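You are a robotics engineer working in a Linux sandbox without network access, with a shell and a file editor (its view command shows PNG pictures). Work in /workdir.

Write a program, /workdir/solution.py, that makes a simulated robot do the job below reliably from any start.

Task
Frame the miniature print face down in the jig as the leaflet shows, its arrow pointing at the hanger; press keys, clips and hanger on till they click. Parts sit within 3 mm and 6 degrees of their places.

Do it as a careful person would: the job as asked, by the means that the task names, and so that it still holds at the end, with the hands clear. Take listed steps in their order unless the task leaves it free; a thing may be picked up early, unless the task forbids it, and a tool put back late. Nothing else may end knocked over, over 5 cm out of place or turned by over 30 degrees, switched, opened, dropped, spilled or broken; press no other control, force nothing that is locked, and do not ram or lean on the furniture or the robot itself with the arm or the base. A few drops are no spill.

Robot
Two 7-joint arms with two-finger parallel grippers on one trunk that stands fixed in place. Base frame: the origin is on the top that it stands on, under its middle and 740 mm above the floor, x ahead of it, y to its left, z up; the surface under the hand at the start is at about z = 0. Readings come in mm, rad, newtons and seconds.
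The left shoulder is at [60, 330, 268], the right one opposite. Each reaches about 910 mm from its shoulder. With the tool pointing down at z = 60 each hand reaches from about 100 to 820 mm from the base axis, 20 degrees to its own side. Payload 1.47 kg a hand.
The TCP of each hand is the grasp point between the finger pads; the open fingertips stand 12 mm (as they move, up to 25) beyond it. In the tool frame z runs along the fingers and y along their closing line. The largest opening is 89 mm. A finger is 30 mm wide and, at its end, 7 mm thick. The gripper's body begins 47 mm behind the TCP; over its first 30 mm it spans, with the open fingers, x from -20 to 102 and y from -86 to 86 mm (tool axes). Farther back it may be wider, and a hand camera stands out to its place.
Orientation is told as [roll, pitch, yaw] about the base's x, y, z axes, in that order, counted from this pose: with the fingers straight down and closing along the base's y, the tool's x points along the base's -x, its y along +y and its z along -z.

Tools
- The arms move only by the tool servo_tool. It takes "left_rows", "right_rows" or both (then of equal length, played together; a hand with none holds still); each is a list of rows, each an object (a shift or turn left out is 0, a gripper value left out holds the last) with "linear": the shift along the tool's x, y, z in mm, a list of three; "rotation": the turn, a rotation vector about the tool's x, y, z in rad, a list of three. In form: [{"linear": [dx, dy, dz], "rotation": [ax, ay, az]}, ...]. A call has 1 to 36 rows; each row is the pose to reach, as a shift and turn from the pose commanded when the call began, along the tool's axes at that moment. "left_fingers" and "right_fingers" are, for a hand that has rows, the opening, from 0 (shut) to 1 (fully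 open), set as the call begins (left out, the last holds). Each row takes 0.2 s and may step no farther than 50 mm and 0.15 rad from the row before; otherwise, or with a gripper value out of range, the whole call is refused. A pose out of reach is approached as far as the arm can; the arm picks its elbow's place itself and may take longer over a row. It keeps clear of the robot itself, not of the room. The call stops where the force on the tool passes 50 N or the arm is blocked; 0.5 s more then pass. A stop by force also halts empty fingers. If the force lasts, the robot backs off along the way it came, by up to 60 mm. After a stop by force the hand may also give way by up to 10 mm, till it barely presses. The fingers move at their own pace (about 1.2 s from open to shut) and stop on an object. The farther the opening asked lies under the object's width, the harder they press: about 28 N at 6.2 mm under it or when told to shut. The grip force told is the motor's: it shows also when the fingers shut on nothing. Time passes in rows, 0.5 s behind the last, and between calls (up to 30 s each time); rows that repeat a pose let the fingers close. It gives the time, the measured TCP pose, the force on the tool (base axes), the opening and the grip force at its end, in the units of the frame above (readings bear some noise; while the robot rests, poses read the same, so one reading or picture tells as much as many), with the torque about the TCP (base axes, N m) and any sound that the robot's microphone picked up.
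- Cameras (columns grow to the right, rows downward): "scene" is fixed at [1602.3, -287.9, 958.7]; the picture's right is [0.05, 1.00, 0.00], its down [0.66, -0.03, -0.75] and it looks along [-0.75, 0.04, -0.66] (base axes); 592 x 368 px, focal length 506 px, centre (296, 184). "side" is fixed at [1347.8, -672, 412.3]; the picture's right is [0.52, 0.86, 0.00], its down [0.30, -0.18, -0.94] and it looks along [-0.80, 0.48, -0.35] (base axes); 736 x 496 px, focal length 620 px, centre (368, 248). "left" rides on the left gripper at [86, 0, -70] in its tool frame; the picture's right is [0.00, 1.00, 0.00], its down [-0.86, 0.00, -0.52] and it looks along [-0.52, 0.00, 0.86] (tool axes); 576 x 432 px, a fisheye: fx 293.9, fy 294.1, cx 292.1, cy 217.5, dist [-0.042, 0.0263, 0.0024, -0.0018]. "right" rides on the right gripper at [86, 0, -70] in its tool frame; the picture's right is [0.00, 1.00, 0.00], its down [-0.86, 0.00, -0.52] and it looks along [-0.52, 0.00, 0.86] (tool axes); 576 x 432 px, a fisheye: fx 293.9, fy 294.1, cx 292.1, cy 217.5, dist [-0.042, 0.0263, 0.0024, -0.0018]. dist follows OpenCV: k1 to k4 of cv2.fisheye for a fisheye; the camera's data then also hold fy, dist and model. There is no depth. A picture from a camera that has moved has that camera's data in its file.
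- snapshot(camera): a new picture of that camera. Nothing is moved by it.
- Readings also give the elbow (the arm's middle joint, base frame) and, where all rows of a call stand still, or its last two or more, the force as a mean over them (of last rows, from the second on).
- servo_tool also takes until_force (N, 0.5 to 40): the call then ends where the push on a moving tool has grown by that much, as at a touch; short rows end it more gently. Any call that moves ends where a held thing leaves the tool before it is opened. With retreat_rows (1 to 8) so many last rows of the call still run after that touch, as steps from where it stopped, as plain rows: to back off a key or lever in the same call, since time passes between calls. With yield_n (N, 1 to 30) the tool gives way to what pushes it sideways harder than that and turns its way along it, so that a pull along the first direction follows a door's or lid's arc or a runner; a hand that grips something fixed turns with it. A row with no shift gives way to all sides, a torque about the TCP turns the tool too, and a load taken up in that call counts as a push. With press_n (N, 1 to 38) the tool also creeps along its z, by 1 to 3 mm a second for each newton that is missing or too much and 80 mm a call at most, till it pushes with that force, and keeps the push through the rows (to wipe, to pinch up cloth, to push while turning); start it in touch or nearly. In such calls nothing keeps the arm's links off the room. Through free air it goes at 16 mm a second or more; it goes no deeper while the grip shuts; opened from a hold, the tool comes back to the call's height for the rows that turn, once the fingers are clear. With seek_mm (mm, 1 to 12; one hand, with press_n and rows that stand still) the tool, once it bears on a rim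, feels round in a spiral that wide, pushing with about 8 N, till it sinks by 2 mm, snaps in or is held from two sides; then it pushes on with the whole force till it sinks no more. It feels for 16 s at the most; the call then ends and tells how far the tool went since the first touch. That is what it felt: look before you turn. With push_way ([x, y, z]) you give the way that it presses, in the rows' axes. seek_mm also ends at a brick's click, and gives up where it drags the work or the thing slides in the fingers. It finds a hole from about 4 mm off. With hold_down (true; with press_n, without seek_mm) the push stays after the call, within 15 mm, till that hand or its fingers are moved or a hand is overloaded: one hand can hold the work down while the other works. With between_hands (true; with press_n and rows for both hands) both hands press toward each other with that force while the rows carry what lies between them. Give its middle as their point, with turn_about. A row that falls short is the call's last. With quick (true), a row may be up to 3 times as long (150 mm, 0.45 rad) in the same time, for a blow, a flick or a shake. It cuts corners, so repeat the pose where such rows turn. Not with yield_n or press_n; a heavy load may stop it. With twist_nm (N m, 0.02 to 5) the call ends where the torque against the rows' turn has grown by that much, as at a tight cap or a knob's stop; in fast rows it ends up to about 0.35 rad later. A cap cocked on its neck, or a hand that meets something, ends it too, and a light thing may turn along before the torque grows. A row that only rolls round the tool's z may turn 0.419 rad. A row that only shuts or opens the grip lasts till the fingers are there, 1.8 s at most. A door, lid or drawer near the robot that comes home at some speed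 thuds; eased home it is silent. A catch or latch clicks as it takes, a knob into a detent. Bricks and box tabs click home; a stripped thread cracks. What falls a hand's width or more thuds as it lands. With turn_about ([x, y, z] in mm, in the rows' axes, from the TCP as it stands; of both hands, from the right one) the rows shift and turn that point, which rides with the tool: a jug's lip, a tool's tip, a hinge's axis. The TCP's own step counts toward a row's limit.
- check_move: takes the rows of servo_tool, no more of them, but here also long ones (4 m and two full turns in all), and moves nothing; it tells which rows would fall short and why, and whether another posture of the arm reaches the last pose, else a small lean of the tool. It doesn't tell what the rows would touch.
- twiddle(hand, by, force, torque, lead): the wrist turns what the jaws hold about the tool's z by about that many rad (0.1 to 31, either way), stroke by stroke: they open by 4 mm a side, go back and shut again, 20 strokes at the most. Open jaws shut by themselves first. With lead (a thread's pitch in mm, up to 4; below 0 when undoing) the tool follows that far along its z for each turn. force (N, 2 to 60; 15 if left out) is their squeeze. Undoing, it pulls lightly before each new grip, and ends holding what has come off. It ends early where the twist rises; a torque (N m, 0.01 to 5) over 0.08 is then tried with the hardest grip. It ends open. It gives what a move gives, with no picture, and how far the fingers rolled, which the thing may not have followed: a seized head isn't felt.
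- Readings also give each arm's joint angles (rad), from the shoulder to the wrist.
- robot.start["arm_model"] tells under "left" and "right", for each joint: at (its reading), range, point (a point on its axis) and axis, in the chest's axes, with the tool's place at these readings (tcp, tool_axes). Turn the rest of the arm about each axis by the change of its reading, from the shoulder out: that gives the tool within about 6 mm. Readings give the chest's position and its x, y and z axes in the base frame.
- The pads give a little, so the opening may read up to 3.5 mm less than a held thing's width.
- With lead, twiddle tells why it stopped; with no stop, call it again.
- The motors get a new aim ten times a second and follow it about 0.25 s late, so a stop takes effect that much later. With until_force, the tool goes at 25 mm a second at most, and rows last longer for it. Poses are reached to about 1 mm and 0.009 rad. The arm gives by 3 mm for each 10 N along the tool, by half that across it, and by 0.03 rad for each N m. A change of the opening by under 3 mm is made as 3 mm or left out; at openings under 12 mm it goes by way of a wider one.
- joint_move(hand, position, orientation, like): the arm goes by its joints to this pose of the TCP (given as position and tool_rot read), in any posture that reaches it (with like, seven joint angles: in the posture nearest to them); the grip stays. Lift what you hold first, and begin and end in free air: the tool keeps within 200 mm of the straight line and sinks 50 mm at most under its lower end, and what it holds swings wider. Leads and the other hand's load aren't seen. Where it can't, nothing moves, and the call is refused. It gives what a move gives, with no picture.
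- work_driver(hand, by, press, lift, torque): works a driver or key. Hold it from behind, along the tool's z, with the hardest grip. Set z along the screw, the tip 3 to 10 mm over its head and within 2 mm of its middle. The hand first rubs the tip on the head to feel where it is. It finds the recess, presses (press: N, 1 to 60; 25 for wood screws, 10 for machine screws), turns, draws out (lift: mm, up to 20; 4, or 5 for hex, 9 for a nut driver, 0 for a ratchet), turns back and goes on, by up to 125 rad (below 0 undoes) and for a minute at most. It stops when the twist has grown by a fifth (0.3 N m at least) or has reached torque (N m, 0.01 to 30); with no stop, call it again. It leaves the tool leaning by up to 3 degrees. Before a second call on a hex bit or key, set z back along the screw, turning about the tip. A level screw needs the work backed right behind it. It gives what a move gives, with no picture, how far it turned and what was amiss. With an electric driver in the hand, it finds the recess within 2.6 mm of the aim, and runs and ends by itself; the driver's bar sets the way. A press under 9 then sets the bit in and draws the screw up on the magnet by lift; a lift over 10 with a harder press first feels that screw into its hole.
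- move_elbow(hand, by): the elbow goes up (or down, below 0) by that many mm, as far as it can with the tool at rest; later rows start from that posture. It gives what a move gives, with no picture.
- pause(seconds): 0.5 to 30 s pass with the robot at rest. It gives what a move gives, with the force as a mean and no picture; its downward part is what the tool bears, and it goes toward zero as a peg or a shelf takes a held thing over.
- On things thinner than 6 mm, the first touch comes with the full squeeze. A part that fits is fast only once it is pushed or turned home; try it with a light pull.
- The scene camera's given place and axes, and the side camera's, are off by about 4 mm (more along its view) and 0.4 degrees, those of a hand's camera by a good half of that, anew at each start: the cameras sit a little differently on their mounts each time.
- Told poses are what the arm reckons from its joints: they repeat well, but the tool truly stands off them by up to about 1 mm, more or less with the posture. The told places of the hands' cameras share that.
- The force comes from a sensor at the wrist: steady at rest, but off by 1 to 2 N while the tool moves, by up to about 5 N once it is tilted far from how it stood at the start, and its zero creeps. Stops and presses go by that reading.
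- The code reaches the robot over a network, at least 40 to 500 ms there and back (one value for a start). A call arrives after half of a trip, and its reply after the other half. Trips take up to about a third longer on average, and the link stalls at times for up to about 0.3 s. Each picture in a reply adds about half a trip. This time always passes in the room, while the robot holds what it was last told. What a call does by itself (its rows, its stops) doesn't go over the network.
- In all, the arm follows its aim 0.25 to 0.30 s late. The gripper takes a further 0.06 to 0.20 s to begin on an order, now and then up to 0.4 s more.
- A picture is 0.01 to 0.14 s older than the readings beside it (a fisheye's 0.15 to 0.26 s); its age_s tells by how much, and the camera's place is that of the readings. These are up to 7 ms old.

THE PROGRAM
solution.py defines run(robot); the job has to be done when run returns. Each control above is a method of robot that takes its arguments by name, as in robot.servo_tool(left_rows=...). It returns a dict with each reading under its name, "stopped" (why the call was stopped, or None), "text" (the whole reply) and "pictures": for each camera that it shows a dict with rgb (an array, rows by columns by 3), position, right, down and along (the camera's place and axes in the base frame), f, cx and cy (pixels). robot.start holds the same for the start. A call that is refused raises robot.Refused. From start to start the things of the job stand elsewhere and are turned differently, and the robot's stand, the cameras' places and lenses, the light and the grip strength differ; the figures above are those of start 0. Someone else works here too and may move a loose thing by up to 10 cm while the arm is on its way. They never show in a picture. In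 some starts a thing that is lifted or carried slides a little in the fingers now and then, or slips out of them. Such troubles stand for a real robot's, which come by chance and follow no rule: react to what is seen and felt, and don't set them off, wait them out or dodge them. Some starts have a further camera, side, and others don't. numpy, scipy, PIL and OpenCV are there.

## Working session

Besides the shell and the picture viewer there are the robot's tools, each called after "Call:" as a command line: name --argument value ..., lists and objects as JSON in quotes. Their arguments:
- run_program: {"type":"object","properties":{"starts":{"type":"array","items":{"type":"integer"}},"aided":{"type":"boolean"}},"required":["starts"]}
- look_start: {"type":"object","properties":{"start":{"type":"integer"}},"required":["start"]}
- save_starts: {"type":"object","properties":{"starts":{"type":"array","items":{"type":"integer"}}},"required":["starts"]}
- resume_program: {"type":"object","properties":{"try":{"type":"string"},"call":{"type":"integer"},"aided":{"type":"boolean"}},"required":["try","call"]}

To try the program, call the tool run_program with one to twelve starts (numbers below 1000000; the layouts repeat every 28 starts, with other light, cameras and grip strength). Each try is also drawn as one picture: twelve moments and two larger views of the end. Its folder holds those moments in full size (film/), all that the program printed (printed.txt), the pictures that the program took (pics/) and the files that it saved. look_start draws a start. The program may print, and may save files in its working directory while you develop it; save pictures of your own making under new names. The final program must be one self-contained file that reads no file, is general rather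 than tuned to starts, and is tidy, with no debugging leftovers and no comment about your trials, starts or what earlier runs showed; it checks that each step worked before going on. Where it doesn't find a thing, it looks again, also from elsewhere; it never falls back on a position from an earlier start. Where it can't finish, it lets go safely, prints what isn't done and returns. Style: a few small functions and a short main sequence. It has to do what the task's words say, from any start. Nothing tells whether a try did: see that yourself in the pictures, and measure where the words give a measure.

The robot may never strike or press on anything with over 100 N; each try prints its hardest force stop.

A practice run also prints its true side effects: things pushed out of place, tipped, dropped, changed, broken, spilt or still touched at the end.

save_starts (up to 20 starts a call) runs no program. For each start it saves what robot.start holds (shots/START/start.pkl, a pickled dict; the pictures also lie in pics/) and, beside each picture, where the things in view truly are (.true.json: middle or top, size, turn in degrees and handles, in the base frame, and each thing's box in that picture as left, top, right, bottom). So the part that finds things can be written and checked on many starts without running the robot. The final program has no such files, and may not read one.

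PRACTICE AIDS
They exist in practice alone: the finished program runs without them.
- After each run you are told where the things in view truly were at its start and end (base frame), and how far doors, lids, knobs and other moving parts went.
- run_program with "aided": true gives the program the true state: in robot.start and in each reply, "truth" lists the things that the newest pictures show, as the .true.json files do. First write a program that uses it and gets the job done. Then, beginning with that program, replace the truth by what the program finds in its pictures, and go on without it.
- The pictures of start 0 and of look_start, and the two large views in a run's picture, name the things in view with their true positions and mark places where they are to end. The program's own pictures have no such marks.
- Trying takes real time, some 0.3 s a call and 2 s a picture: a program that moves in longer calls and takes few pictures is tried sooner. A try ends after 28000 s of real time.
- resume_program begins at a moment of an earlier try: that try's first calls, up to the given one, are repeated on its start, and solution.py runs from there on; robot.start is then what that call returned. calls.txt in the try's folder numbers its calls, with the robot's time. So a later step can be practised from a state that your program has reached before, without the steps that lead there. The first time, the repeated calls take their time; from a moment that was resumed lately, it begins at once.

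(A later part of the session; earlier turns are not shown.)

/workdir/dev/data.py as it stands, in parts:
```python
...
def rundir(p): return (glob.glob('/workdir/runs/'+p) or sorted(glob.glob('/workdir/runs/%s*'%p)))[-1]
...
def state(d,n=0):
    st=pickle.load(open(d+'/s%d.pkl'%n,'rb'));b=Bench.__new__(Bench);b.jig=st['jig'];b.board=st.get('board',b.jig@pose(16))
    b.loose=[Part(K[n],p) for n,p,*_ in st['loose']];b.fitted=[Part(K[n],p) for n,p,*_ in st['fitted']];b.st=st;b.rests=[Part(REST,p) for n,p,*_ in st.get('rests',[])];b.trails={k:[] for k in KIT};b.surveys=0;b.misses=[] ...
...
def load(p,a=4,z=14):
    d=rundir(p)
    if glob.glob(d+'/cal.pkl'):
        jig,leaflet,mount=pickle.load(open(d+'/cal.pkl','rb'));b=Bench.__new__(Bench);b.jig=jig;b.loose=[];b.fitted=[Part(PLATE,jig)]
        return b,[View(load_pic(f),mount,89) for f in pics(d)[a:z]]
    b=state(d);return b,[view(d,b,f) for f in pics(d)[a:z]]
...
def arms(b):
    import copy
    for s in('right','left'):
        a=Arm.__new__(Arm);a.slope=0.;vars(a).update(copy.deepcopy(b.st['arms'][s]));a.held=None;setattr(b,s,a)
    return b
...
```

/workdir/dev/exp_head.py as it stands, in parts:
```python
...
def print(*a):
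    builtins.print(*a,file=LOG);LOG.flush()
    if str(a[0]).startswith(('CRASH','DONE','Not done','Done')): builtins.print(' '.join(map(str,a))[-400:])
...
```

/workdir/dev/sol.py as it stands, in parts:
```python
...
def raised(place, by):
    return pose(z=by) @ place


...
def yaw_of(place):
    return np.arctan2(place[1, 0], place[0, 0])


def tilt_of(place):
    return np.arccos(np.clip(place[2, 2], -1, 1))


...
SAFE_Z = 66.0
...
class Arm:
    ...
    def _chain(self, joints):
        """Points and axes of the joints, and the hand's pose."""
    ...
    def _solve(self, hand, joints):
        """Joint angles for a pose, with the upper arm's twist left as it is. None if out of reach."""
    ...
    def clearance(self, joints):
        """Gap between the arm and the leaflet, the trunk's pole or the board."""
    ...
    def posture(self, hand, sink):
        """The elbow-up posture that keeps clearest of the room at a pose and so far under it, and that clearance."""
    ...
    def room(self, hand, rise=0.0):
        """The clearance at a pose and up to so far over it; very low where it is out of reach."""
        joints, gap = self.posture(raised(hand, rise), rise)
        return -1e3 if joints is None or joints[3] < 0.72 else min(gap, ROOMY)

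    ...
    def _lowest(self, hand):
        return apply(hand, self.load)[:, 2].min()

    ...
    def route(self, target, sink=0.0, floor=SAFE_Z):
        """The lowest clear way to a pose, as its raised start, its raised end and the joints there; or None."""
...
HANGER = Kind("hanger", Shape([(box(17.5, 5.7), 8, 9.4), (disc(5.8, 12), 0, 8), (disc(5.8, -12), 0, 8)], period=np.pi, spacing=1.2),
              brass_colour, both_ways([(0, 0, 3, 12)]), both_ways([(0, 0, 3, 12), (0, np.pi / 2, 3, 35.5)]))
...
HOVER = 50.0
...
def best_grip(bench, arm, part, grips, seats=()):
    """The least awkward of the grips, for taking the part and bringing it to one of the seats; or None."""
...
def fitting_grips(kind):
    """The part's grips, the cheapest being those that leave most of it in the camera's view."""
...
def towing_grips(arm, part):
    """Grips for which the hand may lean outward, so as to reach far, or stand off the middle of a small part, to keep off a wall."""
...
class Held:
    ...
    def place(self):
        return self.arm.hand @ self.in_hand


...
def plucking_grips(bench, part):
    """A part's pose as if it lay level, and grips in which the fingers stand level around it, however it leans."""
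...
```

```bash
cd /workdir/dev; sed -n 260,308p p7_bench.py; cat p8_steps.py
```

```text
            break
        hand = held.hand_for(spot)
        cost += awkwardness(arm, hand) if finger_room(hand, held.width, bench.around(Part(kind, spot))) > 1 else np.inf
        again = cost < least and best_grip(bench, getattr(bench, kind.side), Part(kind, spot), fitting_grips(kind))
        if again and cost + again.cost * (kind not in SHEETS) < least:
            best, least = spot, cost + again.cost * (kind not in SHEETS)
    print('  spot', least)
    return held.part.place if best is None else best


def tipping_pose(bench, held):
    """A pose in which the hand, tipped far back, can set a fallen part on a free spot."""
    arm = held.arm
    tops = cKDTree(np.vstack([footprint(other, 4.0) + (0, 0, other.kind.shape.height) for other in bench.loose + bench.fitted + bench.rests]))
    for (_, spot), turn in product(free_spots(bench, held, [0], 120), (-1.6, 1.6, -2.1, 2.1, -1.1, 1.1, -2.6)):
        outward = np.arctan2(*(spot[:2, 3] - arm.shoulder[:2])[::-1])
        hand = pose(*spot[:3, 3], outward + turn, -1.12) @ pose(15, 0, tip_depth(held.width))
        gaps = tops.query(apply(hand, HAND_BALLS[:, :3]))[0] - HAND_BALLS[:, 3]
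        if on_board(spot[:3, 3], bench.board, 30) and gaps.min() > 4 and arm.room(hand, HOVER) > 12:
            return hand
    raise Trouble("no free spot for the %s" % held.part.kind.name)


# ---------------------------------------------------------------- handling one part

@dataclass
class Held:
    """A part in a hand, its pose in the hand's frame and its width between the fingers."""
    arm: Arm
    part: Part
    in_hand: np.ndarray
    width: float

    def __post_init__(self):
        shape = self.part.kind.shape
        corners = np.array(list(product(*zip([*shape.low, 0], [*shape.high, shape.height]))))
        self.arm.load, self.arm.held = np.vstack([FINGERTIPS, apply(self.in_hand, corners)]), self

    def hand_for(self, place):
        return place @ inv(self.in_hand)

    def height_over(self, place):
        return (self.place() - place)[2, 3]

    def still_held(self):
        return abs(self.arm.opening - self.width) < 4 and self.arm.squeeze > 4

    def check(self):
        if not self.still_held():


# ---------------------------------------------------------------- bringing parts to their seats

FRAME_TOP = BOARD_Z + PLATE_H + RAIL_H


def line_up(bench, held, seats, gap):
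    """Brings the held part over the handiest seat, by pictures that show it together with the frame. Returns that seat."""
    arm, kind, origin = held.arm, held.part.kind, bench.jig
    if kind in RAILS + (KEY,):
        guide = merged(bench.frame_parts(RAILS if kind is KEY else RAILS + (PLATE,)), origin)
    else:
        guide = merged([Part(Kind("frame", FRAME, None), raised(origin, PLATE_H))], origin)
    seat = inv(origin) @ min(seats, key=lambda seat: awkwardness(arm, held.hand_for(seat)))
    arm.travel(held.hand_for(raised(origin @ seat, gap + 4)), gap + 4)
    for tries in range(5):
        held.check()
        view = arm.look()
        if not held.locate(view):
            raise Trouble("the %s has slipped in the fingers" % kind.name)
        place = view.hand @ held.in_hand
        base = fit([view], guide, origin, (2.5, 2.5, 0.5, 0, 0, 0.012), [(kind.shape, place)])
        origin = base.place
        miss = six_of(inv(raised(origin @ seat, gap)) @ place)
        print('  line', '%.2f/%d' % (base.support, base.count), 'base', six_of(inv(bench.jig) @ origin)[[0, 1, 2, 5]] * [1, 1, 1, 57], 'miss', miss * [1, 1, 1, 57, 57, 57])
        if base.support < 0.5:
            raise Trouble("the frame is not as it was left")
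        if tries == 4 or (tries and max(abs(miss[0]), abs(miss[1]) + abs(miss[5]) * kind.shape.radius / 2) < 0.4):
            break
        arm.correct(held.hand_for(raised(origin @ seat, gap)))
    return origin @ seat


def lay_rail(bench, held, seats):
    """Lowers the rail past its neighbours' mitres, then between the jig's corners."""
    arm, goal = held.arm, line_up(bench, held, seats, RAIL_H + 5)
    arm.glide(held.hand_for(goal @ pose(0, -2, RAIL_H + 3)))
    arm.touch_down(10)
    for x, y in ((0, 0.9), (1.3, 1.3), (-1.3, 1.3), (0, 2.2), (2.4, 1.3), (-2.4, 1.3)):
        arm.glide(held.hand_for(goal @ pose(x, y, 11)), speed=60, hold=1)
        arm.touch_down(12.5)
        print('  lower', x, y, held.height_over(goal), six_of(inv(goal) @ held.place())[:2])
        if held.height_over(goal) < 2:
            break
    else:
        raise Trouble("the rail doesn't go into the jig")
    arm.glide(held.hand_for(goal @ pose(0, -0.5)), speed=20, hold=1)
    held.release()


def put_on(bench, held, seats):
    """Lowers a key into its pocket, or a clip or the hanger onto the pins, feeling round where it meets a rim."""
    arm, kind = held.arm, held.part.kind
    goal = line_up(bench, held, seats, kind.shape.height + 4 if kind is KEY else 10)
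    lowest = max(arm.hand[2, 3] - held.height_over(goal), FRAME_TOP + tip_depth(held.width))
    arm.touch_down(arm.hand[2, 3] - lowest + 1)
    print('  down', arm.hand[2, 3] - lowest, six_of(inv(goal) @ held.place())[:2])
    if arm.hand[2, 3] > lowest + 2.2:
        arm.press(6)
    if arm.hand[2, 3] > lowest + 2.2:
        arm.glide(arm.goal, hold=5, press_n=8, seek_mm=3)
        print('  seek', arm.hand[2, 3] - lowest, six_of(inv(goal) @ held.place())[:2], arm.stopped)
        arm.press(6)
    if arm.hand[2, 3] > lowest + 2.2 and not arm.clicks:
        raise Trouble("the %s doesn't go into its place" % kind.name)
    held.release()


HANGING = pose(pitch=np.pi / 2)


def meeting_place(bench, given, taking):
    """Where the hands can meet with most room: the sheet stands upright there, between them."""
    places = [pose(x, y, z, turn) @ frame((0, 0, 0), np.c_[(0, 0, 1), (1, 0, 0), (0, 1, 0)])
              for x, y, z, turn in product((380, 440), (0, 60), (170, 220), (0, -0.4))]
    return max(places, key=lambda place: min(bench.left.room(given.hand_for(place)), bench.right.room(place @ taking),
                                             bench.right.room(place @ raised(taking, -70))))


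def swing_up(arm, hand):
    """Goes to a pose with the fingers level, by way of one with the fingers down."""
    arm.travel(hand @ pose(z=40) @ HANGING)
    if not arm.glide(hand, hold=2):
        raise Trouble("the %s arm was stopped on its way" % arm.side)
    print('  swung', arm.joints, arm.clearance(arm.joints), six_of(inv(hand) @ arm.hand))


def withdraw(arm, by):
    """Draws a level hand straight back, clear of the other hand, and only then lets it hang."""
    clear = arm.goal @ pose(z=by)
    if not any(arm.glide(clear, speed=60) for _ in range(3)):
        raise Trouble("the %s hand is caught" % arm.side)
    arm.glide(clear @ pose(z=60) @ HANGING)


def turn_over(bench, kind):
    """The left hand lifts a sheet that lies wrong side up and offers its other side to the right hand."""
    left, right = bench.left, bench.right
    over, taking = pose(z=kind.shape.prisms[0][2], roll=np.pi), grip_at(*kind.grips[0]).hand
    given = take(bench, OVERTURNED[kind])
    if given.in_hand[0, 0] < 0:
        given.in_hand = given.in_hand @ pose(yaw=np.pi)
    place = meeting_place(bench, given, over @ taking)
    print('  meet', place[:3, 3])
    swing_up(left, given.hand_for(place))
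    given.check()
    place = place @ over
    swing_up(right, place @ raised(taking, 70))
    for gap in (30, 0):
        seen = fit([right.look()], kind.shape, place, (6, 5, 5, 0.03, 0.03, 0.03))
        print('  offered %.2f' % seen.support, six_of(inv(place) @ seen.place) * [1, 1, 1, 57, 57, 57])
        if seen.support < 0.45:
            raise Trouble("the %s is not in the left hand" % kind.name)
        place = seen.place
        right.glide(place @ raised(taking, gap), speed=50, opening=67, hold=3)
    shut_on(right, kind, 55)
    held = Held(right, Part(kind, place), inv(right.hand) @ place, 55)
    held.check()
    given.release(7)
    withdraw(left, 70)
    left.travel(LEFT_PARK, floor=100)
    right.glide(right.goal @ HANGING)
    print('  after', left.joints, right.joints)
    return held


def fetch_right_side_up(bench, kind, seats):
    """Takes the print or the backing, turned over if need be, and tells its top end."""
    held = take(bench, kind, seats) if any(part.kind is kind for part in bench.loose) else turn_over(bench, kind)
    for turned in (False, True):
        held.check()
        view = held.arm.look()
        place = top_end(kind, view, view.hand @ held.in_hand)
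        if place is not None:
            held.in_hand = inv(view.hand) @ place
            return held
        if not turned:
            held.part.kind = OVERTURNED[kind]
            put_down(bench, held)
            held = turn_over(bench, kind)
    raise Trouble("the %s's top end can't be told" % kind.name)


def lay_sheet(bench, held, seats):
    """Lowers a sheet into the frame as far as the fingers go. The print's arrow and the backing's pins point the same way."""
    arm = held.arm
    goal = line_up(bench, held, seats[:1] if held.part.kind in OVERTURNED else seats, FRAME_TOP - seats[0][2, 3] + 4)
    arm.touch_down(arm.hand[2, 3] - tip_depth(held.width) - FRAME_TOP + 1)
    print('  lower', arm.hand[2, 3] - tip_depth(held.width) - FRAME_TOP, six_of(inv(goal) @ held.place())[:2])
    held.release(3)


# ---------------------------------------------------------------- seating and checking them

def back_off(arm):
    """Raises the empty hand straight up from the frame and opens it."""
    arm.glide(pose(*arm.goal[:2, 3], FRAME_TOP + 55, yaw_of(arm.goal)))
    arm.glide(raised(arm.goal, 15), opening=FULL_OPEN, hold=7)


def inspect(bench, kind, seat):
    """Backs off and checks that a part lies in its seat. Returns its pose."""
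    back_off(bench.right)
    view = bench.right.look()
    if kind is KEY:
        found = Fit(seat, float(shows_key([view], seat, bench.board)))
    else:
        spread = (3, 3, 2, 0.02, 0.02, 0.4 if kind is CLIP else 3 / kind.shape.radius)
        found = fit([view], kind.shape, seat, spread, [(rail.kind.shape, rail.place) for rail in bench.frame_parts(RAILS)])
    miss = six_of(inv(seat) @ found.place)
    print('  result', kind.name, '%.2f/%d' % (found.support, found.count), miss * [1, 1, 1, 57, 57, 57])
    if found.support < 0.5 or abs(miss[:3]).max() > (2.5 if kind in RAILS else 4):
        raise Trouble("the %s is not in its place" % kind.name)
    return found.place


def press_home(bench, kind, seat):
    """Presses on a key, a clip or the hanger with the shut fingertips till it clicks. One that stands on a rim is rubbed round first."""
    arm, proud = bench.right, False
    top = pose(*seat[:2, 3], seat[2, 3] + kind.shape.height + tip_depth(0), yaw_of(arm.goal))
    for aside in (0, 2, -2):
        if arm.clicks:
            break
        arm.shift(z=top[2, 3] + 17 - arm.hand[2, 3])
        arm.glide(raised(top, 17) @ pose(y=aside), opening=0, hold=3 + int(arm.opening / 14))
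        arm.touch_down(19)
        print('  top', (arm.hand - top)[:3, 3])
        proud = (arm.hand - top)[2, 3] > (9 if kind is KEY else 5)
        if not proud:
            arm.press(14, 22, 30, 38, 38)
        elif aside > 0:
            arm.glide(arm.goal, hold=5, press_n=6, seek_mm=3)
            arm.press(2)
    back_off(arm)
    if proud and not arm.clicks:
        raise Trouble("the %s stands too high to be pressed" % kind.name)
    if not arm.clicks:
        inspect(bench, kind, seat)


def leave_loose(bench, kind, seat):
    """Keys are pressed only once all four are in, so that a rail can still be lifted for one that is on its head."""
    bench.right.shift(z=25)


def press_key(bench, key):
    """A key that has fallen may be on its head, which doesn't show. It then doesn't click, and has to come out again."""
    arm, top = bench.right, raised(key.place, KEY.shape.height + tip_depth(0) + 17)
    arm.clicks = 0
    arm.travel(min((top @ pose(yaw=turn * np.pi / 4) for turn in range(8)),
                   key=lambda hand: awkwardness(arm, hand) + abs(yaw_of(inv(arm.goal) @ hand))), 20, FRAME_TOP + 15)
    bench.fitted.remove(key)
    bench.trails[KEY] = [key.place]
    press_home(bench, KEY, key.place)
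    bench.fitted.append(key)
    rails = [rail for rail in bench.frame_parts(RAILS) if key in bench.keys_in(rail) and not any(other.clicked for other in bench.keys_in(rail))]
    if key.found and rails and not arm.clicks:
        lift_out(bench, min(rails, key=lambda rail: np.linalg.norm(rail.place[:2, 3] - arm.shoulder[:2])), key)
    key.pressed, key.clicked = True, bool(arm.clicks)


def lift_out(bench, rail, wrong):
    """Lifts a rail out of the jig, and its keys with it, and lays it on the board."""
    print('  lift out', rail.kind.name)
    keys = {key: inv(rail.place) @ key.place for key in bench.keys_in(rail)}
    bench.fitted = [part for part in bench.fitted if part is not rail and part not in keys]
    bench.loose.append(rail)
    move_away(bench, rail)
    for key, link in keys.items():
        key.kind, key.place = (KEY_ON_ITS_HEAD, rail.place @ link @ pose(yaw=np.pi / 2)) if key is wrong else (KEY, rail.place @ link)
        bench.loose.append(key)
    raise Trouble("a key was on its head")


def aim_clip(bench, seat, slack):
    """Turns a clip on its pin till its tongue points straight inward."""
    arm = bench.right
    for _ in range(3):
        place = inspect(bench, CLIP, seat)
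        error = wrap(yaw_of(place) - yaw_of(seat))
        if abs(error) < slack:
            return True
        hand = pose(*place[:2, 3], seat[2, 3] + 5 + tip_depth(12), yaw_of(arm.goal) + error)
        arm.glide(raised(hand, 20), opening=20, hold=6)
        arm.glide(hand, speed=25, until_force=4, hold=1)
        shut_on(arm, CLIP, 12)
        arm.glide(arm.goal @ pose(yaw=-error), hold=3, twist_nm=0.4)
        print('  turned', error * 57, arm.stopped, arm.squeeze, arm.opening)
        arm.set_opening(20)
    return False


def fasten_clip(bench, kind, seat):
    aim_clip(bench, seat, 0.04)
    press_home(bench, kind, seat)
    if not aim_clip(bench, seat, 0.07):
        bench.flaws.append("a clip may stand askew")


def lies_flat(bench, kind, seat):
    """Feels with the open fingers whether both ends of a sheet lie at its depth in the frame."""
    arm, top = bench.right, seat[2, 3] + kind.shape.prisms[0][2] + tip_depth(FULL_OPEN) - 0.9
    probe = min(either_way(pose(*seat[:2, 3], top, yaw_of(seat) + np.pi / 2)), key=lambda hand: awkwardness(arm, hand))
    back_off(arm)
    arm.travel(raised(probe, 25), 25, FRAME_TOP + 15)
    arm.touch_down(arm.hand[2, 3] - top + 4)
    gap = arm.hand[2, 3] - top - bench.depth_error
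    print('  probe', gap, bench.depth_error)
    back_off(arm)
    if gap < (-2.2 if kind in (PANE, BACKING) else -1.1):
        raise Trouble("the %s is not in the frame" % kind.name)
    bench.depth_error += gap * (gap < 2.5)
    return gap < 2.5


def tuck_in(arm, seat):
    """Wipes along the frame's back toward the opening from all four sides, for a sheet that hangs on its rim."""
    for x, y, way in ((22, 28, np.pi / 2), (-22, -28, -np.pi / 2), (60.5, -20, 0), (-60.5, 20, np.pi)):
        rim = pose(*apply(seat, (x, y, 0))[:2], FRAME_TOP + tip_depth(0), yaw_of(seat) + way)
        hand = min(either_way(rim @ pose(21, yaw=np.pi / 2)), key=lambda hand: awkwardness(arm, hand))
        wipe(arm, hand, -15.5 * rim[:3, 0], floor=FRAME_TOP + 20)


def seat_sheet(bench, kind, seat):
    for _ in range(2):
        if lies_flat(bench, kind, seat):
            return
        bench.right.look()  # DEBUG
        tuck_in(bench.right, seat)
    if not lies_flat(bench, kind, seat):
        raise Trouble("the %s hangs on the frame's rim" % kind.name)
```

```bash
cd /workdir/dev; cat p9_main.py; cat data.py; cat ed.py; ls /workdir/runs | tail -15; ls /workdir/runs/048_start1017 | head -50
```

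```text
# ---------------------------------------------------------------- the job

TRIES_PER_STEP = 8
STEPS = ([(kind, seat, lay_rail, inspect) for kind, seat in RAIL_SEATS]
         + [(KEY, seat, put_on, leave_loose) for seat in KEY_SEATS]
         + [(kind, seat, lay_sheet, seat_sheet) for kind, seat in SHEET_SEATS.items()]
         + [(CLIP, seat, put_on, fasten_clip) for seat in CLIP_SEATS]
         + [(HANGER, HANGER_SEAT, put_on, press_home)])


def steps_left(bench):
    return [step for step in STEPS
            if not any(part.kind is step[0] and apart(part.place, bench.jig @ step[1]) < 1 for part in bench.fitted)]


def lost_over(held, seat):
    """Whether the hand has just lost its part right over the seat, so that it may have fallen into place."""
    miss = inv(seat) @ held.place()
    return not held.still_held() and np.hypot(*miss[:2, 3]) < 6 and miss[2, 3] < 40 and abs(yaw_of(miss @ miss)) < 0.2


def fit_part(bench, kind, seat, bring, finish):
    seat, bench.right.clicks = bench.jig @ seat, 0
    seats = either_way(seat) if kind.shape.period == np.pi else [seat]
    held = (fetch_right_side_up if kind in OVERTURNED else take)(bench, kind, seats)
    try:
        bring(bench, held, seats)
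    except Trouble:
        if not lost_over(held, seat):
            raise
        print('  lost over the seat')
        held.part.found = bench.surveys
        held.release()
    bench.trails[kind].append(seat)
    finish(bench, kind, seat)
    bench.fitted.append(replace(held.part, place=seat, pressed=False, clicked=bench.right.clicks > 0))
    bench.misses.clear()


def advance(bench):
    """Fits the next part or, once all keys are in, presses one: first the one that is least sure to click."""
    keys = bench.frame_parts([KEY])
    waiting = [key for key in keys if not (key.pressed or key.clicked)]
    if waiting and len(keys) == KIT[KEY]:
        press_key(bench, max(waiting, key=lambda key: key.found))
    else:
        fit_part(bench, *steps_left(bench)[0])


def let_go(bench):
    """Frees both hands: what they still hold is laid on the board."""
    for arm in (bench.left, bench.right):
        if arm.held and not arm.held.still_held():
            print('  lost at', arm.held.place()[:3, 3])
            bench.trails[arm.held.part.kind.family].append(arm.held.place())
            arm.load, arm.held = FINGERTIPS, None
        if tilt_of(arm.hand) > 1.2:
            withdraw(arm, 70 * (arm is bench.left))
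        arm.shift(z=max(0, 110 - arm.hand[2, 3]))
    for arm in (bench.left, bench.right):
        if arm.held:
            put_down(bench, arm.held)
        arm.set_opening(FULL_OPEN)
        if arm is bench.left and apart(arm.hand, LEFT_PARK) > 20:
            arm.travel(LEFT_PARK, floor=100)


def do_next_step(bench):
    """Does one more step. After a mishap it frees the hands, looks over the board and tries again."""
    for attempt in range(TRIES_PER_STEP):
        try:
            if attempt:
                let_go(bench)
                tidy(bench)
            return advance(bench)
        except (Trouble, bench.robot.Refused) as trouble:
            print("TROUBLE %s" % trouble, bench.robot.n)  # DEBUG
            bench.right.look()  # DEBUG
            reason = trouble
    raise Trouble(reason)


def give_up(bench):
    """Leaves the hands empty and clear. What can't be brought to a free spot is set down right under the hand."""
    with suppress(Trouble, bench.robot.Refused):
        let_go(bench)
    for arm in (bench.left, bench.right):
        if arm.held:
            arm.touch_down(arm.hand[2, 3])
            arm.held.release()
            arm.shift(z=80)


def run(robot):
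    bench = Bench(robot)
    try:
        bench.find_place()
        bench.survey()
        while steps_left(bench):
            do_next_step(bench)
    except (Trouble, robot.Refused) as trouble:
        bench.flaws.append("%s, so these are not fitted: %s" % (trouble, ", ".join(step[0].name for step in steps_left(bench))))
        if bench.fitted:
            give_up(bench)
    for flaw in bench.flaws + ["a %s didn't click" % part.kind.name for part in bench.frame_parts(FALLEN) if not part.clicked]:
        print("Not done: " + flaw)
from sol import *
from lib import load_pic,save
import pickle,glob,json,time,sys
np.set_printoptions(precision=2,suppress=True,linewidth=200)
S=np.array([1,1,1,57.3,57.3,57.3])
def rundir(p): return (glob.glob('/workdir/runs/'+p) or sorted(glob.glob('/workdir/runs/%s*'%p)))[-1]
def pics(d,cam='right'):
    return [f for f in sorted(glob.glob(d+'/pics/*_%s.png'%cam),key=lambda f:int(f.split('/')[-1].split('_')[0])) if '/000_' not in f]
def truth(s):
    T={}
    for f in glob.glob(f'/workdir/shots/{s%28}/pics/*.true.json'):
        for t in json.load(open(f))['things']: T[(t['name'],tuple(t['centre']))]=t
    return list(T.values())
K={k.name:k for k in list(KIT)+[PLATE,*OVERTURNED.values()]+sum(FALLEN.values(),[])}
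def state(d,n=0):
    st=pickle.load(open(d+'/s%d.pkl'%n,'rb'));b=Bench.__new__(Bench);b.jig=st['jig'];b.board=st.get('board',b.jig@pose(16))
    b.loose=[Part(K[n],p) for n,p,*_ in st['loose']];b.fitted=[Part(K[n],p) for n,p,*_ in st['fitted']];b.st=st;b.rests=[Part(REST,p) for n,p,*_ in st.get('rests',[])];b.trails={k:[] for k in KIT};b.surveys=0;b.misses=[];return b
def view(d,b,f,opening=89,side='right'):
    a=b.st['arms'][side];return View(load_pic(f),a['mount'],opening,np.mean(a['offsets'],0))
def load(p,a=4,z=14):
    d=rundir(p)
    if glob.glob(d+'/cal.pkl'):
        jig,leaflet,mount=pickle.load(open(d+'/cal.pkl','rb'));b=Bench.__new__(Bench);b.jig=jig;b.loose=[];b.fitted=[Part(PLATE,jig)]
        return b,[View(load_pic(f),mount,89) for f in pics(d)[a:z]]
    b=state(d);return b,[view(d,b,f) for f in pics(d)[a:z]]
def draw(v,shape,place,im=None,k=3,col=(255,0,0)):
    if im is None: im=cv2.resize(v.rgb.astype(np.uint8),None,fx=k,fy=k,interpolation=cv2.INTER_CUBIC)
    e=shape.seen_edges(apply(inv(place),v.place[:3,3]))
    for p in v.project(apply(place,e[:,:3])): cv2.circle(im,tuple(int(x) for x in (p+.5)*k),1,col,-1)
    return im
def crop(v,im,point,r,k=3):
    c=(v.project(np.array([point]))[0]*k).astype(int);return cv2.getRectSubPix(im,(2*r,2*r),(float(c[0]),float(c[1])))
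def show(ims,cols=4):
    while len(ims)%cols: ims.append(ims[0]*0)
    cv2.imwrite('/tmp/a.png',np.vstack([np.hstack(ims[i:i+cols]) for i in range(0,len(ims),cols)])[...,::-1])
def arms(b):
    import copy
    for s in('right','left'):
        a=Arm.__new__(Arm);a.slope=0.;vars(a).update(copy.deepcopy(b.st['arms'][s]));a.held=None;setattr(b,s,a)
    return b
K['rest']=REST
def looks(p):
    d=sorted(glob.glob('/workdir/runs/%s'%p))[-1];L=pickle.load(open(d+'/looks.pkl','rb'))
    fs=[f for f in sorted(glob.glob(d+'/pics/*.png'),key=lambda f:(int(f.split('/')[-1].split('_')[0]),f)) if '/000_' not in f][-len(L):]
    def get(k):
        l=L[k];v=View(load_pic(fs[k]),l['mount'],l['opening'],l['offset']);v.info=l;return v
    return d,get,L
def sub(f,a,b,n=1):
    s=open(f).read();assert a in s,(f,a);open(f,'w').write(s.replace(a,b) if n==0 else s.replace(a,b,n))
def swap(f,start,end,new):
    s=open(f).read();a=s.index(start);b=s.index(end,a+1) if end else len(s);open(f,'w').write(s[:a]+new+s[b:])
045_start1011
046_start1002
047_start1002
048_start1002
048_start1012
048_start1013
048_start1014
048_start1015
048_start1016
048_start1017
048_start1018
048_start1019
048_start1020
048_start1021
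048_start1022
calls.txt
film
film.png
log.txt
looks.pkl
pics
printed.txt
s0.pkl
s1.pkl
s108.pkl
s2.pkl
s208.pkl
s3.pkl
s308.pkl
s4.pkl
s5.pkl
s6.pkl
s7.pkl
s8.pkl
s901.pkl
s99.pkl
solution.py
```

```bash
cd /workdir/dev; tail -40 /workdir/runs/048_start1017/log.txt | cut -c1-200; cat > /tmp/t1.py <<'E'
from data import *
d=rundir('048_start1017');b=arms(state(d,99))
print([(p.kind.name,p.place[:3,3],tilt_of(p.place)) for p in b.loose])
print(b.right.hand,b.right.joints,b.right.clearance(b.right.joints),b.right.load.shape)
p=[p for p in b.loose if p.kind.family is HANGER][0]
for name,gr in (('fit',fitting_grips(p.kind)),('tow',towing_grips(b.right,p)+fitting_grips(p.kind)),('pluck',plucking_grips(b,p)[1])):
    g=best_grip(b,b.right,p,gr)
    if g is None: print(name,None);continue
    h=p.place@g.hand
    print(name,g.cost,tilt_of(h),yaw_of(h),b.right.room(h,HOVER),b.right.room(h), b.right.route(raised(h,HOVER),HOVER) is not None, b.right.route(raised(h,25),25) is not None)
    for rise in (0,20,45,80,130,200,300):
        arm=b.right;target=raised(h,HOVER);sink=HOVER;floor=SAFE_Z
        start, end = (raised(place, max(0, floor + rise - arm._lowest(place))) for place in (arm.goal, target))
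        first, last = arm._solve(start, arm.joints), arm.posture(end, sink + (end - target)[2, 3])
        print(rise,first,last)
        if last[0] is not None:
            path = np.linspace(arm.joints if first is None else first, last[0], 16)[1:]
            print('   ',np.array([arm.clearance(j) for j in path]),np.array([arm._lowest(arm._chain(j)[2]) for j in path]))
E
PYTHONPATH=. python3 /tmp/t1.py
```

```text
   #141
   #142
   #143
   #144
   #145
   #146
  jig 0.6742302 [ 0.01  0.11 -0.05]
gone ['pane']
survey backing:0.54 mat:0.71 clip:0.59 clip:0.54 clip:0.54 clip:0.30 fallen h:0.72 pane:0.51 missing ['print']
TROUBLE no clear way for the right arm 659
   #147
   #148
   #149
   #150
   #151
   #152
   #153
   #154
   #155
   #156
  jig 0.7741918 [-0.05 -0.08 -0.17]
gone []
survey backing:0.54 mat:0.71 clip:0.59 clip:0.54 clip:0.54 clip:0.30 fallen h:0.72 pane:0.51 missing ['print']
TROUBLE no clear way for the right arm 694
   #157
   #158
   #159
   #160
   #161
   #162
   #163
   #164
   #165
   #166
  jig 0.77983207 [ 0.1  -0.35 -0.08]
gone []
survey backing:0.54 mat:0.71 clip:0.59 clip:0.54 clip:0.54 clip:0.30 fallen h:0.72 pane:0.51 missing ['print']
TROUBLE no clear way for the right arm 729
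FAILED hanger
DONE 8 []Traceback (most recent call last):
  File "/tmp/t1.py", line 1, in <module>
    from data import *
  File "/workdir/dev/data.py", line 1, in <module>
    from sol import *
  File "/workdir/dev/sol.py", line 10, in <module>
    import cv2
ModuleNotFoundError: No module named 'cv2'
```

```bash
cd /workdir/dev; echo $PYTHONPATH; PYTHONPATH=.:$PYTHONPATH python3 /tmp/t1.py; grep -n "TROUBLE" -B6 /workdir/runs/048_start1017/log.txt | grep -v '#' | head -60 | cut -c1-200
```

```text
[('backing', array([ 380.93, -167.01,   20.13]), np.float64(0.03157487607077005)), ('mat', array([ 647.07, -491.02,   17.  ]), np.float64(1.4901161193847656e-08)), ('clip', array([ 510.09, -134.25,    9.  ]), np.float64(0.0)), ('clip', array([486.29, -46.67,   9.  ]), np.float64(0.0)), ('clip', array([ 680.15, -265.3 ,    9.  ]), np.float64(0.0)), ('clip', array([ 679.67, -225.25,    9.  ]), np.float64(1.4901161193847656e-08)), ('block', array([ 264.01, -182.85,    9.  ]), np.float64(0.0)), ('block', array([ 337.8 , -109.46,    9.  ]), np.float64(1.4901161193847656e-08)), ('fallen hanger', array([ 421.29, -282.87,   32.16]), np.float64(0.0)), ('pane', array([ 580.25, -423.72,   17.  ]), np.float64(0.0))]
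[[   0.91    0.18   -0.38  551.7 ]
 [  -0.16    0.98    0.07 -364.6 ]
 [   0.38    0.      0.92  157.8 ]
 [   0.      0.      0.      1.  ]] [-0.08 -0.03  0.02  2.44 -0.13  0.34  0.22] 104.6090903219445 (4, 3)
fit 0.9239999999999997 0.0 -2.9814173710758993 25.0 25.0 False False
0 [-0.08 -0.03  0.02  2.45 -0.13  0.34  0.22] (array([ 2.04,  0.51, -1.9 ,  2.58,  0.66,  0.86,  2.61]), np.float64(33.88968465623085))
    [94.66 74.98 57.91 43.88 33.28 26.36 20.78 11.18  2.97  0.35  3.07 10.76 23.02 39.47 59.7 ] [100.55  75.37  54.4   37.75  25.25  13.59   5.32   1.71   2.81   8.41  18.05  31.07  45.47  62.47  82.9 ]
20 [-0.08 -0.03  0.02  2.45 -0.13  0.34  0.22] (array([ 2.03,  0.54, -1.9 ,  2.57,  0.68,  0.88,  2.6 ]), np.float64(33.88968465623085))
    [93.92 73.55 55.85 41.3  30.28 22.61 16.83  7.4  -0.41 -2.44  1.02  9.55 22.72 40.11 61.31] [99.67 73.81 52.37 35.44 22.78 10.09  1.94 -1.35  0.27  6.57 17.03 30.98 46.42 64.41 86.02]
45 [-0.08 -0.03  0.02  2.45 -0.13  0.34  0.22] (array([ 1.95,  0.79, -1.9 ,  2.52,  0.85,  1.12,  2.45]), np.float64(22.81891389764428))
    [ 86.42  58.99  34.99  15.18  -1.68 -14.53 -19.46 -28.72 -24.94 -28.74 -20.63  -4.01  17.84  38.72  22.82] [ 91.39  59.27  33.74  11.68  -8.07 -20.63 -27.33 -27.41 -21.09  -8.94   8.26  29.61  53.94  79.71 111.  ]
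80 [-0.08 -0.07  0.02  2.43 -0.11  0.39  0.21] (None, -6.0)
130 [-0.08 -0.15  0.02  2.36 -0.08  0.54  0.18] (None, -6.0)
200 [-0.07 -0.23  0.02  2.23 -0.06  0.75  0.16] (None, -6.0)
300 [-0.07 -0.25  0.02  1.96 -0.05  1.04  0.14] (None, -6.0)
tow 0.9239999999999997 0.0 -2.9814173710758993 25.0 25.0 False False
0 [-0.08 -0.03  0.02  2.45 -0.13  0.34  0.22] (array([ 2.04,  0.51, -1.9 ,  2.58,  0.66,  0.86,  2.61]), np.float64(33.88968465623085))
    [94.66 74.98 57.91 43.88 33.28 26.36 20.78 11.18  2.97  0.35  3.07 10.76 23.02 39.47 59.7 ] [100.55  75.37  54.4   37.75  25.25  13.59   5.32   1.71   2.81   8.41  18.05  31.07  45.47  62.47  82.9 ]
20 [-0.08 -0.03  0.02  2.45 -0.13  0.34  0.22] (array([ 2.03,  0.54, -1.9 ,  2.57,  0.68,  0.88,  2.6 ]), np.float64(33.88968465623085))
    [93.92 73.55 55.85 41.3  30.28 22.61 16.83  7.4  -0.41 -2.44  1.02  9.55 22.72 40.11 61.31] [99.67 73.81 52.37 35.44 22.78 10.09  1.94 -1.35  0.27  6.57 17.03 30.98 46.42 64.41 86.02]
45 [-0.08 -0.03  0.02  2.45 -0.13  0.34  0.22] (array([ 1.95,  0.79, -1.9 ,  2.52,  0.85,  1.12,  2.45]), np.float64(22.81891389764428))
    [ 86.42  58.99  34.99  15.18  -1.68 -14.53 -19.46 -28.72 -24.94 -28.74 -20.63  -4.01  17.84  38.72  22.82] [ 91.39  59.27  33.74  11.68  -8.07 -20.63 -27.33 -27.41 -21.09  -8.94   8.26  29.61  53.94  79.71 111.  ]
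80 [-0.08 -0.07  0.02  2.43 -0.11  0.39  0.21] (None, -6.0)
130 [-0.08 -0.15  0.02  2.36 -0.08  0.54  0.18] (None, -6.0)
200 [-0.07 -0.23  0.02  2.23 -0.06  0.75  0.16] (None, -6.0)
300 [-0.07 -0.25  0.02  1.96 -0.05  1.04  0.14] (None, -6.0)
pluck 36.99999999689411 0.0 0.160175282513894 25.0 25.0 True True
0 [-0.08 -0.03  0.02  2.45 -0.13  0.34  0.22] (array([ 0.13, -0.16,  0.  ,  2.59,  0.  ,  0.71, -0.03]), np.float64(58.61213955135054))
    [105.01 106.1  107.11 108.04 108.63 106.76 104.77 102.69 100.49  98.2   95.8   93.29  90.69  87.98  84.41] [125.22 121.14 117.22 113.46 109.88 106.48 103.25 100.2   97.34  94.67  92.18  89.89  87.8   85.9   84.2 ]
20 [-0.08 -0.03  0.02  2.45 -0.13  0.34  0.22] (array([ 0.13, -0.16,  0.  ,  2.59,  0.  ,  0.71, -0.03]), np.float64(58.61213955135054))
    [105.08 106.24 107.32 108.32 108.93 107.12 105.2  103.17 101.04  98.8   96.46  94.02  91.48  88.82  85.32] [125.35 121.39 117.6  113.97 110.51 107.22 104.11 101.18  98.44  95.88  93.51  91.33  89.35  87.56  85.96]
45 [-0.08 -0.03  0.02  2.45 -0.13  0.34  0.22] (array([ 0.13, -0.22,  0.  ,  2.56,  0.  ,  0.8 , -0.03]), np.float64(58.61213955135054))
    [106.15 108.35 110.45 112.45 113.3  112.35 111.29 110.12 108.84 107.45 105.95 104.35 102.64 100.81  98.13] [127.12 124.92 122.86 120.95 119.2  117.6  116.16 114.89 113.78 112.85 112.08 111.49 111.08 110.85 110.8 ]
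80 [-0.08 -0.07  0.02  2.43 -0.11  0.39  0.21] (array([ 0.13, -0.28,  0.  ,  2.51,  0.  ,  0.92, -0.03]), np.float64(58.61213955135054))
    [117.06 120.18 123.19 124.54 125.29 125.01 124.61 124.09 123.44 122.68 121.8  120.8  119.67 118.42 116.3 ] [144.93 144.01 143.22 142.58 142.09 141.75 141.56 141.54 141.67 141.97 142.43 143.07 143.87 144.85 146.  ]
130 [-0.08 -0.15  0.02  2.36 -0.08  0.54  0.18] (array([ 0.13, -0.35,  0.  ,  2.41,  0.  ,  1.08, -0.03]), np.float64(58.61213955135054))
    [127.39 128.15 128.9  129.63 130.35 131.05 131.73 132.4  133.05 133.69 134.31 134.9  135.49 136.05 136.59] [194.82 193.87 193.06 192.4  191.9  191.55 191.37 191.35 191.5  191.82 192.3  192.96 193.8  194.81 196.  ]
200 [-0.07 -0.23  0.02  2.23 -0.06  0.75  0.16] (array([ 0.13, -0.39,  0.  ,  2.24,  0.  ,  1.29, -0.03]), np.float64(58.61213955135054))
    [131.95 132.52 133.08 133.63 134.17 134.69 135.2  135.69 136.18 136.64 137.1  137.53 137.96 138.37 138.76] [264.82 263.8  262.93 262.22 261.68 261.3  261.09 261.05 261.18 261.49 261.97 262.63 263.47 264.5  265.7 ]
300 [-0.07 -0.25  0.02  1.96 -0.05  1.04  0.14] (array([ 0.13, -0.36,  0.  ,  1.93, -0.  ,  1.57, -0.03]), np.float64(58.61213955135054))
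    [133.01 133.38 133.74 134.09 134.43 134.77 135.09 135.41 135.71 136.01 136.3  136.57 136.84 137.09 137.34] [364.71 363.68 362.8  362.1  361.56 361.2  361.01 360.99 361.16 361.5  362.03 362.74 363.64 364.72 365.98]
160-  pick key support 0.86 [-0.27 -0.31  0.14 -0.  ] cost 0.0 tilt 0.0 width 11 twist 0.009
161-  grip 12.0 18.8 [-0.26 -0.01 -0.22] twist 0.012
163-  held  0.82 [ 0.24  0.02 -0.11  0.   -0.46  0.14] 0.83 [-0.16  0.04 -0.67  0.   -0.84  0.14]
164-  refused 2 [-0.04  0.48  0.02  1.64 -0.01  1.02 -1.66] [ 0.73  0.86  0.    1.32 -0.97  1.62  2.29]
165-FAULT topple key [148.  21.  39.]
166:TROUBLE dropped 297
--
249-  pick hanger support 0.77 [ 0.31 -0.45  0.19  0.  ] cost 0.0 tilt 0.0 width 12 twist 0.051
250-  grip 12.0 17.5 [-0.24  0.34  0.11] twist 0.051
252-  held  0.85 [-0.83 -0.27  0.09  0.    0.01 -0.06] 0.90 [ 0.04 -0.06  0.91 -0.   -0.48 -0.15]
253-FAULT edge hanger [-90.  62.  58.]
254:TROUBLE dropped 501
--
271-  examine 3 [ 428.09 -297.27   31.34] [31. 41.] fallen hanger 0.43/0.57 [ 424.91 -287.36   33.29] tilt 0.29
275-  examine 3 [ 421.24 -282.83   31.46] [31.] fallen hanger 0.72/0.72 [ 421.22 -282.38   31.83] tilt 0.00
276-survey backing:0.54 mat:0.71 pane:0.51 clip:0.59 clip:0.54 clip:0.54 clip:0.30 fallen h:0.72 missing ['print']
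277:TROUBLE no clear way for the right arm 554
--
288-  jig 0.74000776 [-0.   -0.25  0.  ]
289-gone []
290-survey backing:0.54 mat:0.71 pane:0.51 clip:0.59 clip:0.54 clip:0.54 clip:0.30 fallen h:0.72 missing ['print']
291:TROUBLE no clear way for the right arm 589
--
302-  jig 0.71820194 [-0.14  0.17 -0.15]
303-gone []
304-survey backing:0.54 mat:0.71 pane:0.51 clip:0.59 clip:0.54 clip:0.54 clip:0.30 fallen h:0.72 missing ['print']
305:TROUBLE no clear way for the right arm 624
--
316-  jig 0.6742302 [ 0.01  0.11 -0.05]
317-gone ['pane']
318-survey backing:0.54 mat:0.71 clip:0.59 clip:0.54 clip:0.54 clip:0.30 fallen h:0.72 pane:0.51 missing ['print']
319:TROUBLE no clear way for the right arm 659
--
330-  jig 0.7741918 [-0.05 -0.08 -0.17]
331-gone []
332-survey backing:0.54 mat:0.71 clip:0.59 clip:0.54 clip:0.54 clip:0.30 fallen h:0.72 pane:0.51 missing ['print']
333:TROUBLE no clear way for the right arm 694
--
344-  jig 0.77983207 [ 0.1  -0.35 -0.08]
345-gone []
346-survey backing:0.54 mat:0.71 clip:0.59 clip:0.54 clip:0.54 clip:0.30 fallen h:0.72 pane:0.51 missing ['print']
347:TROUBLE no clear way for the right arm 729
```

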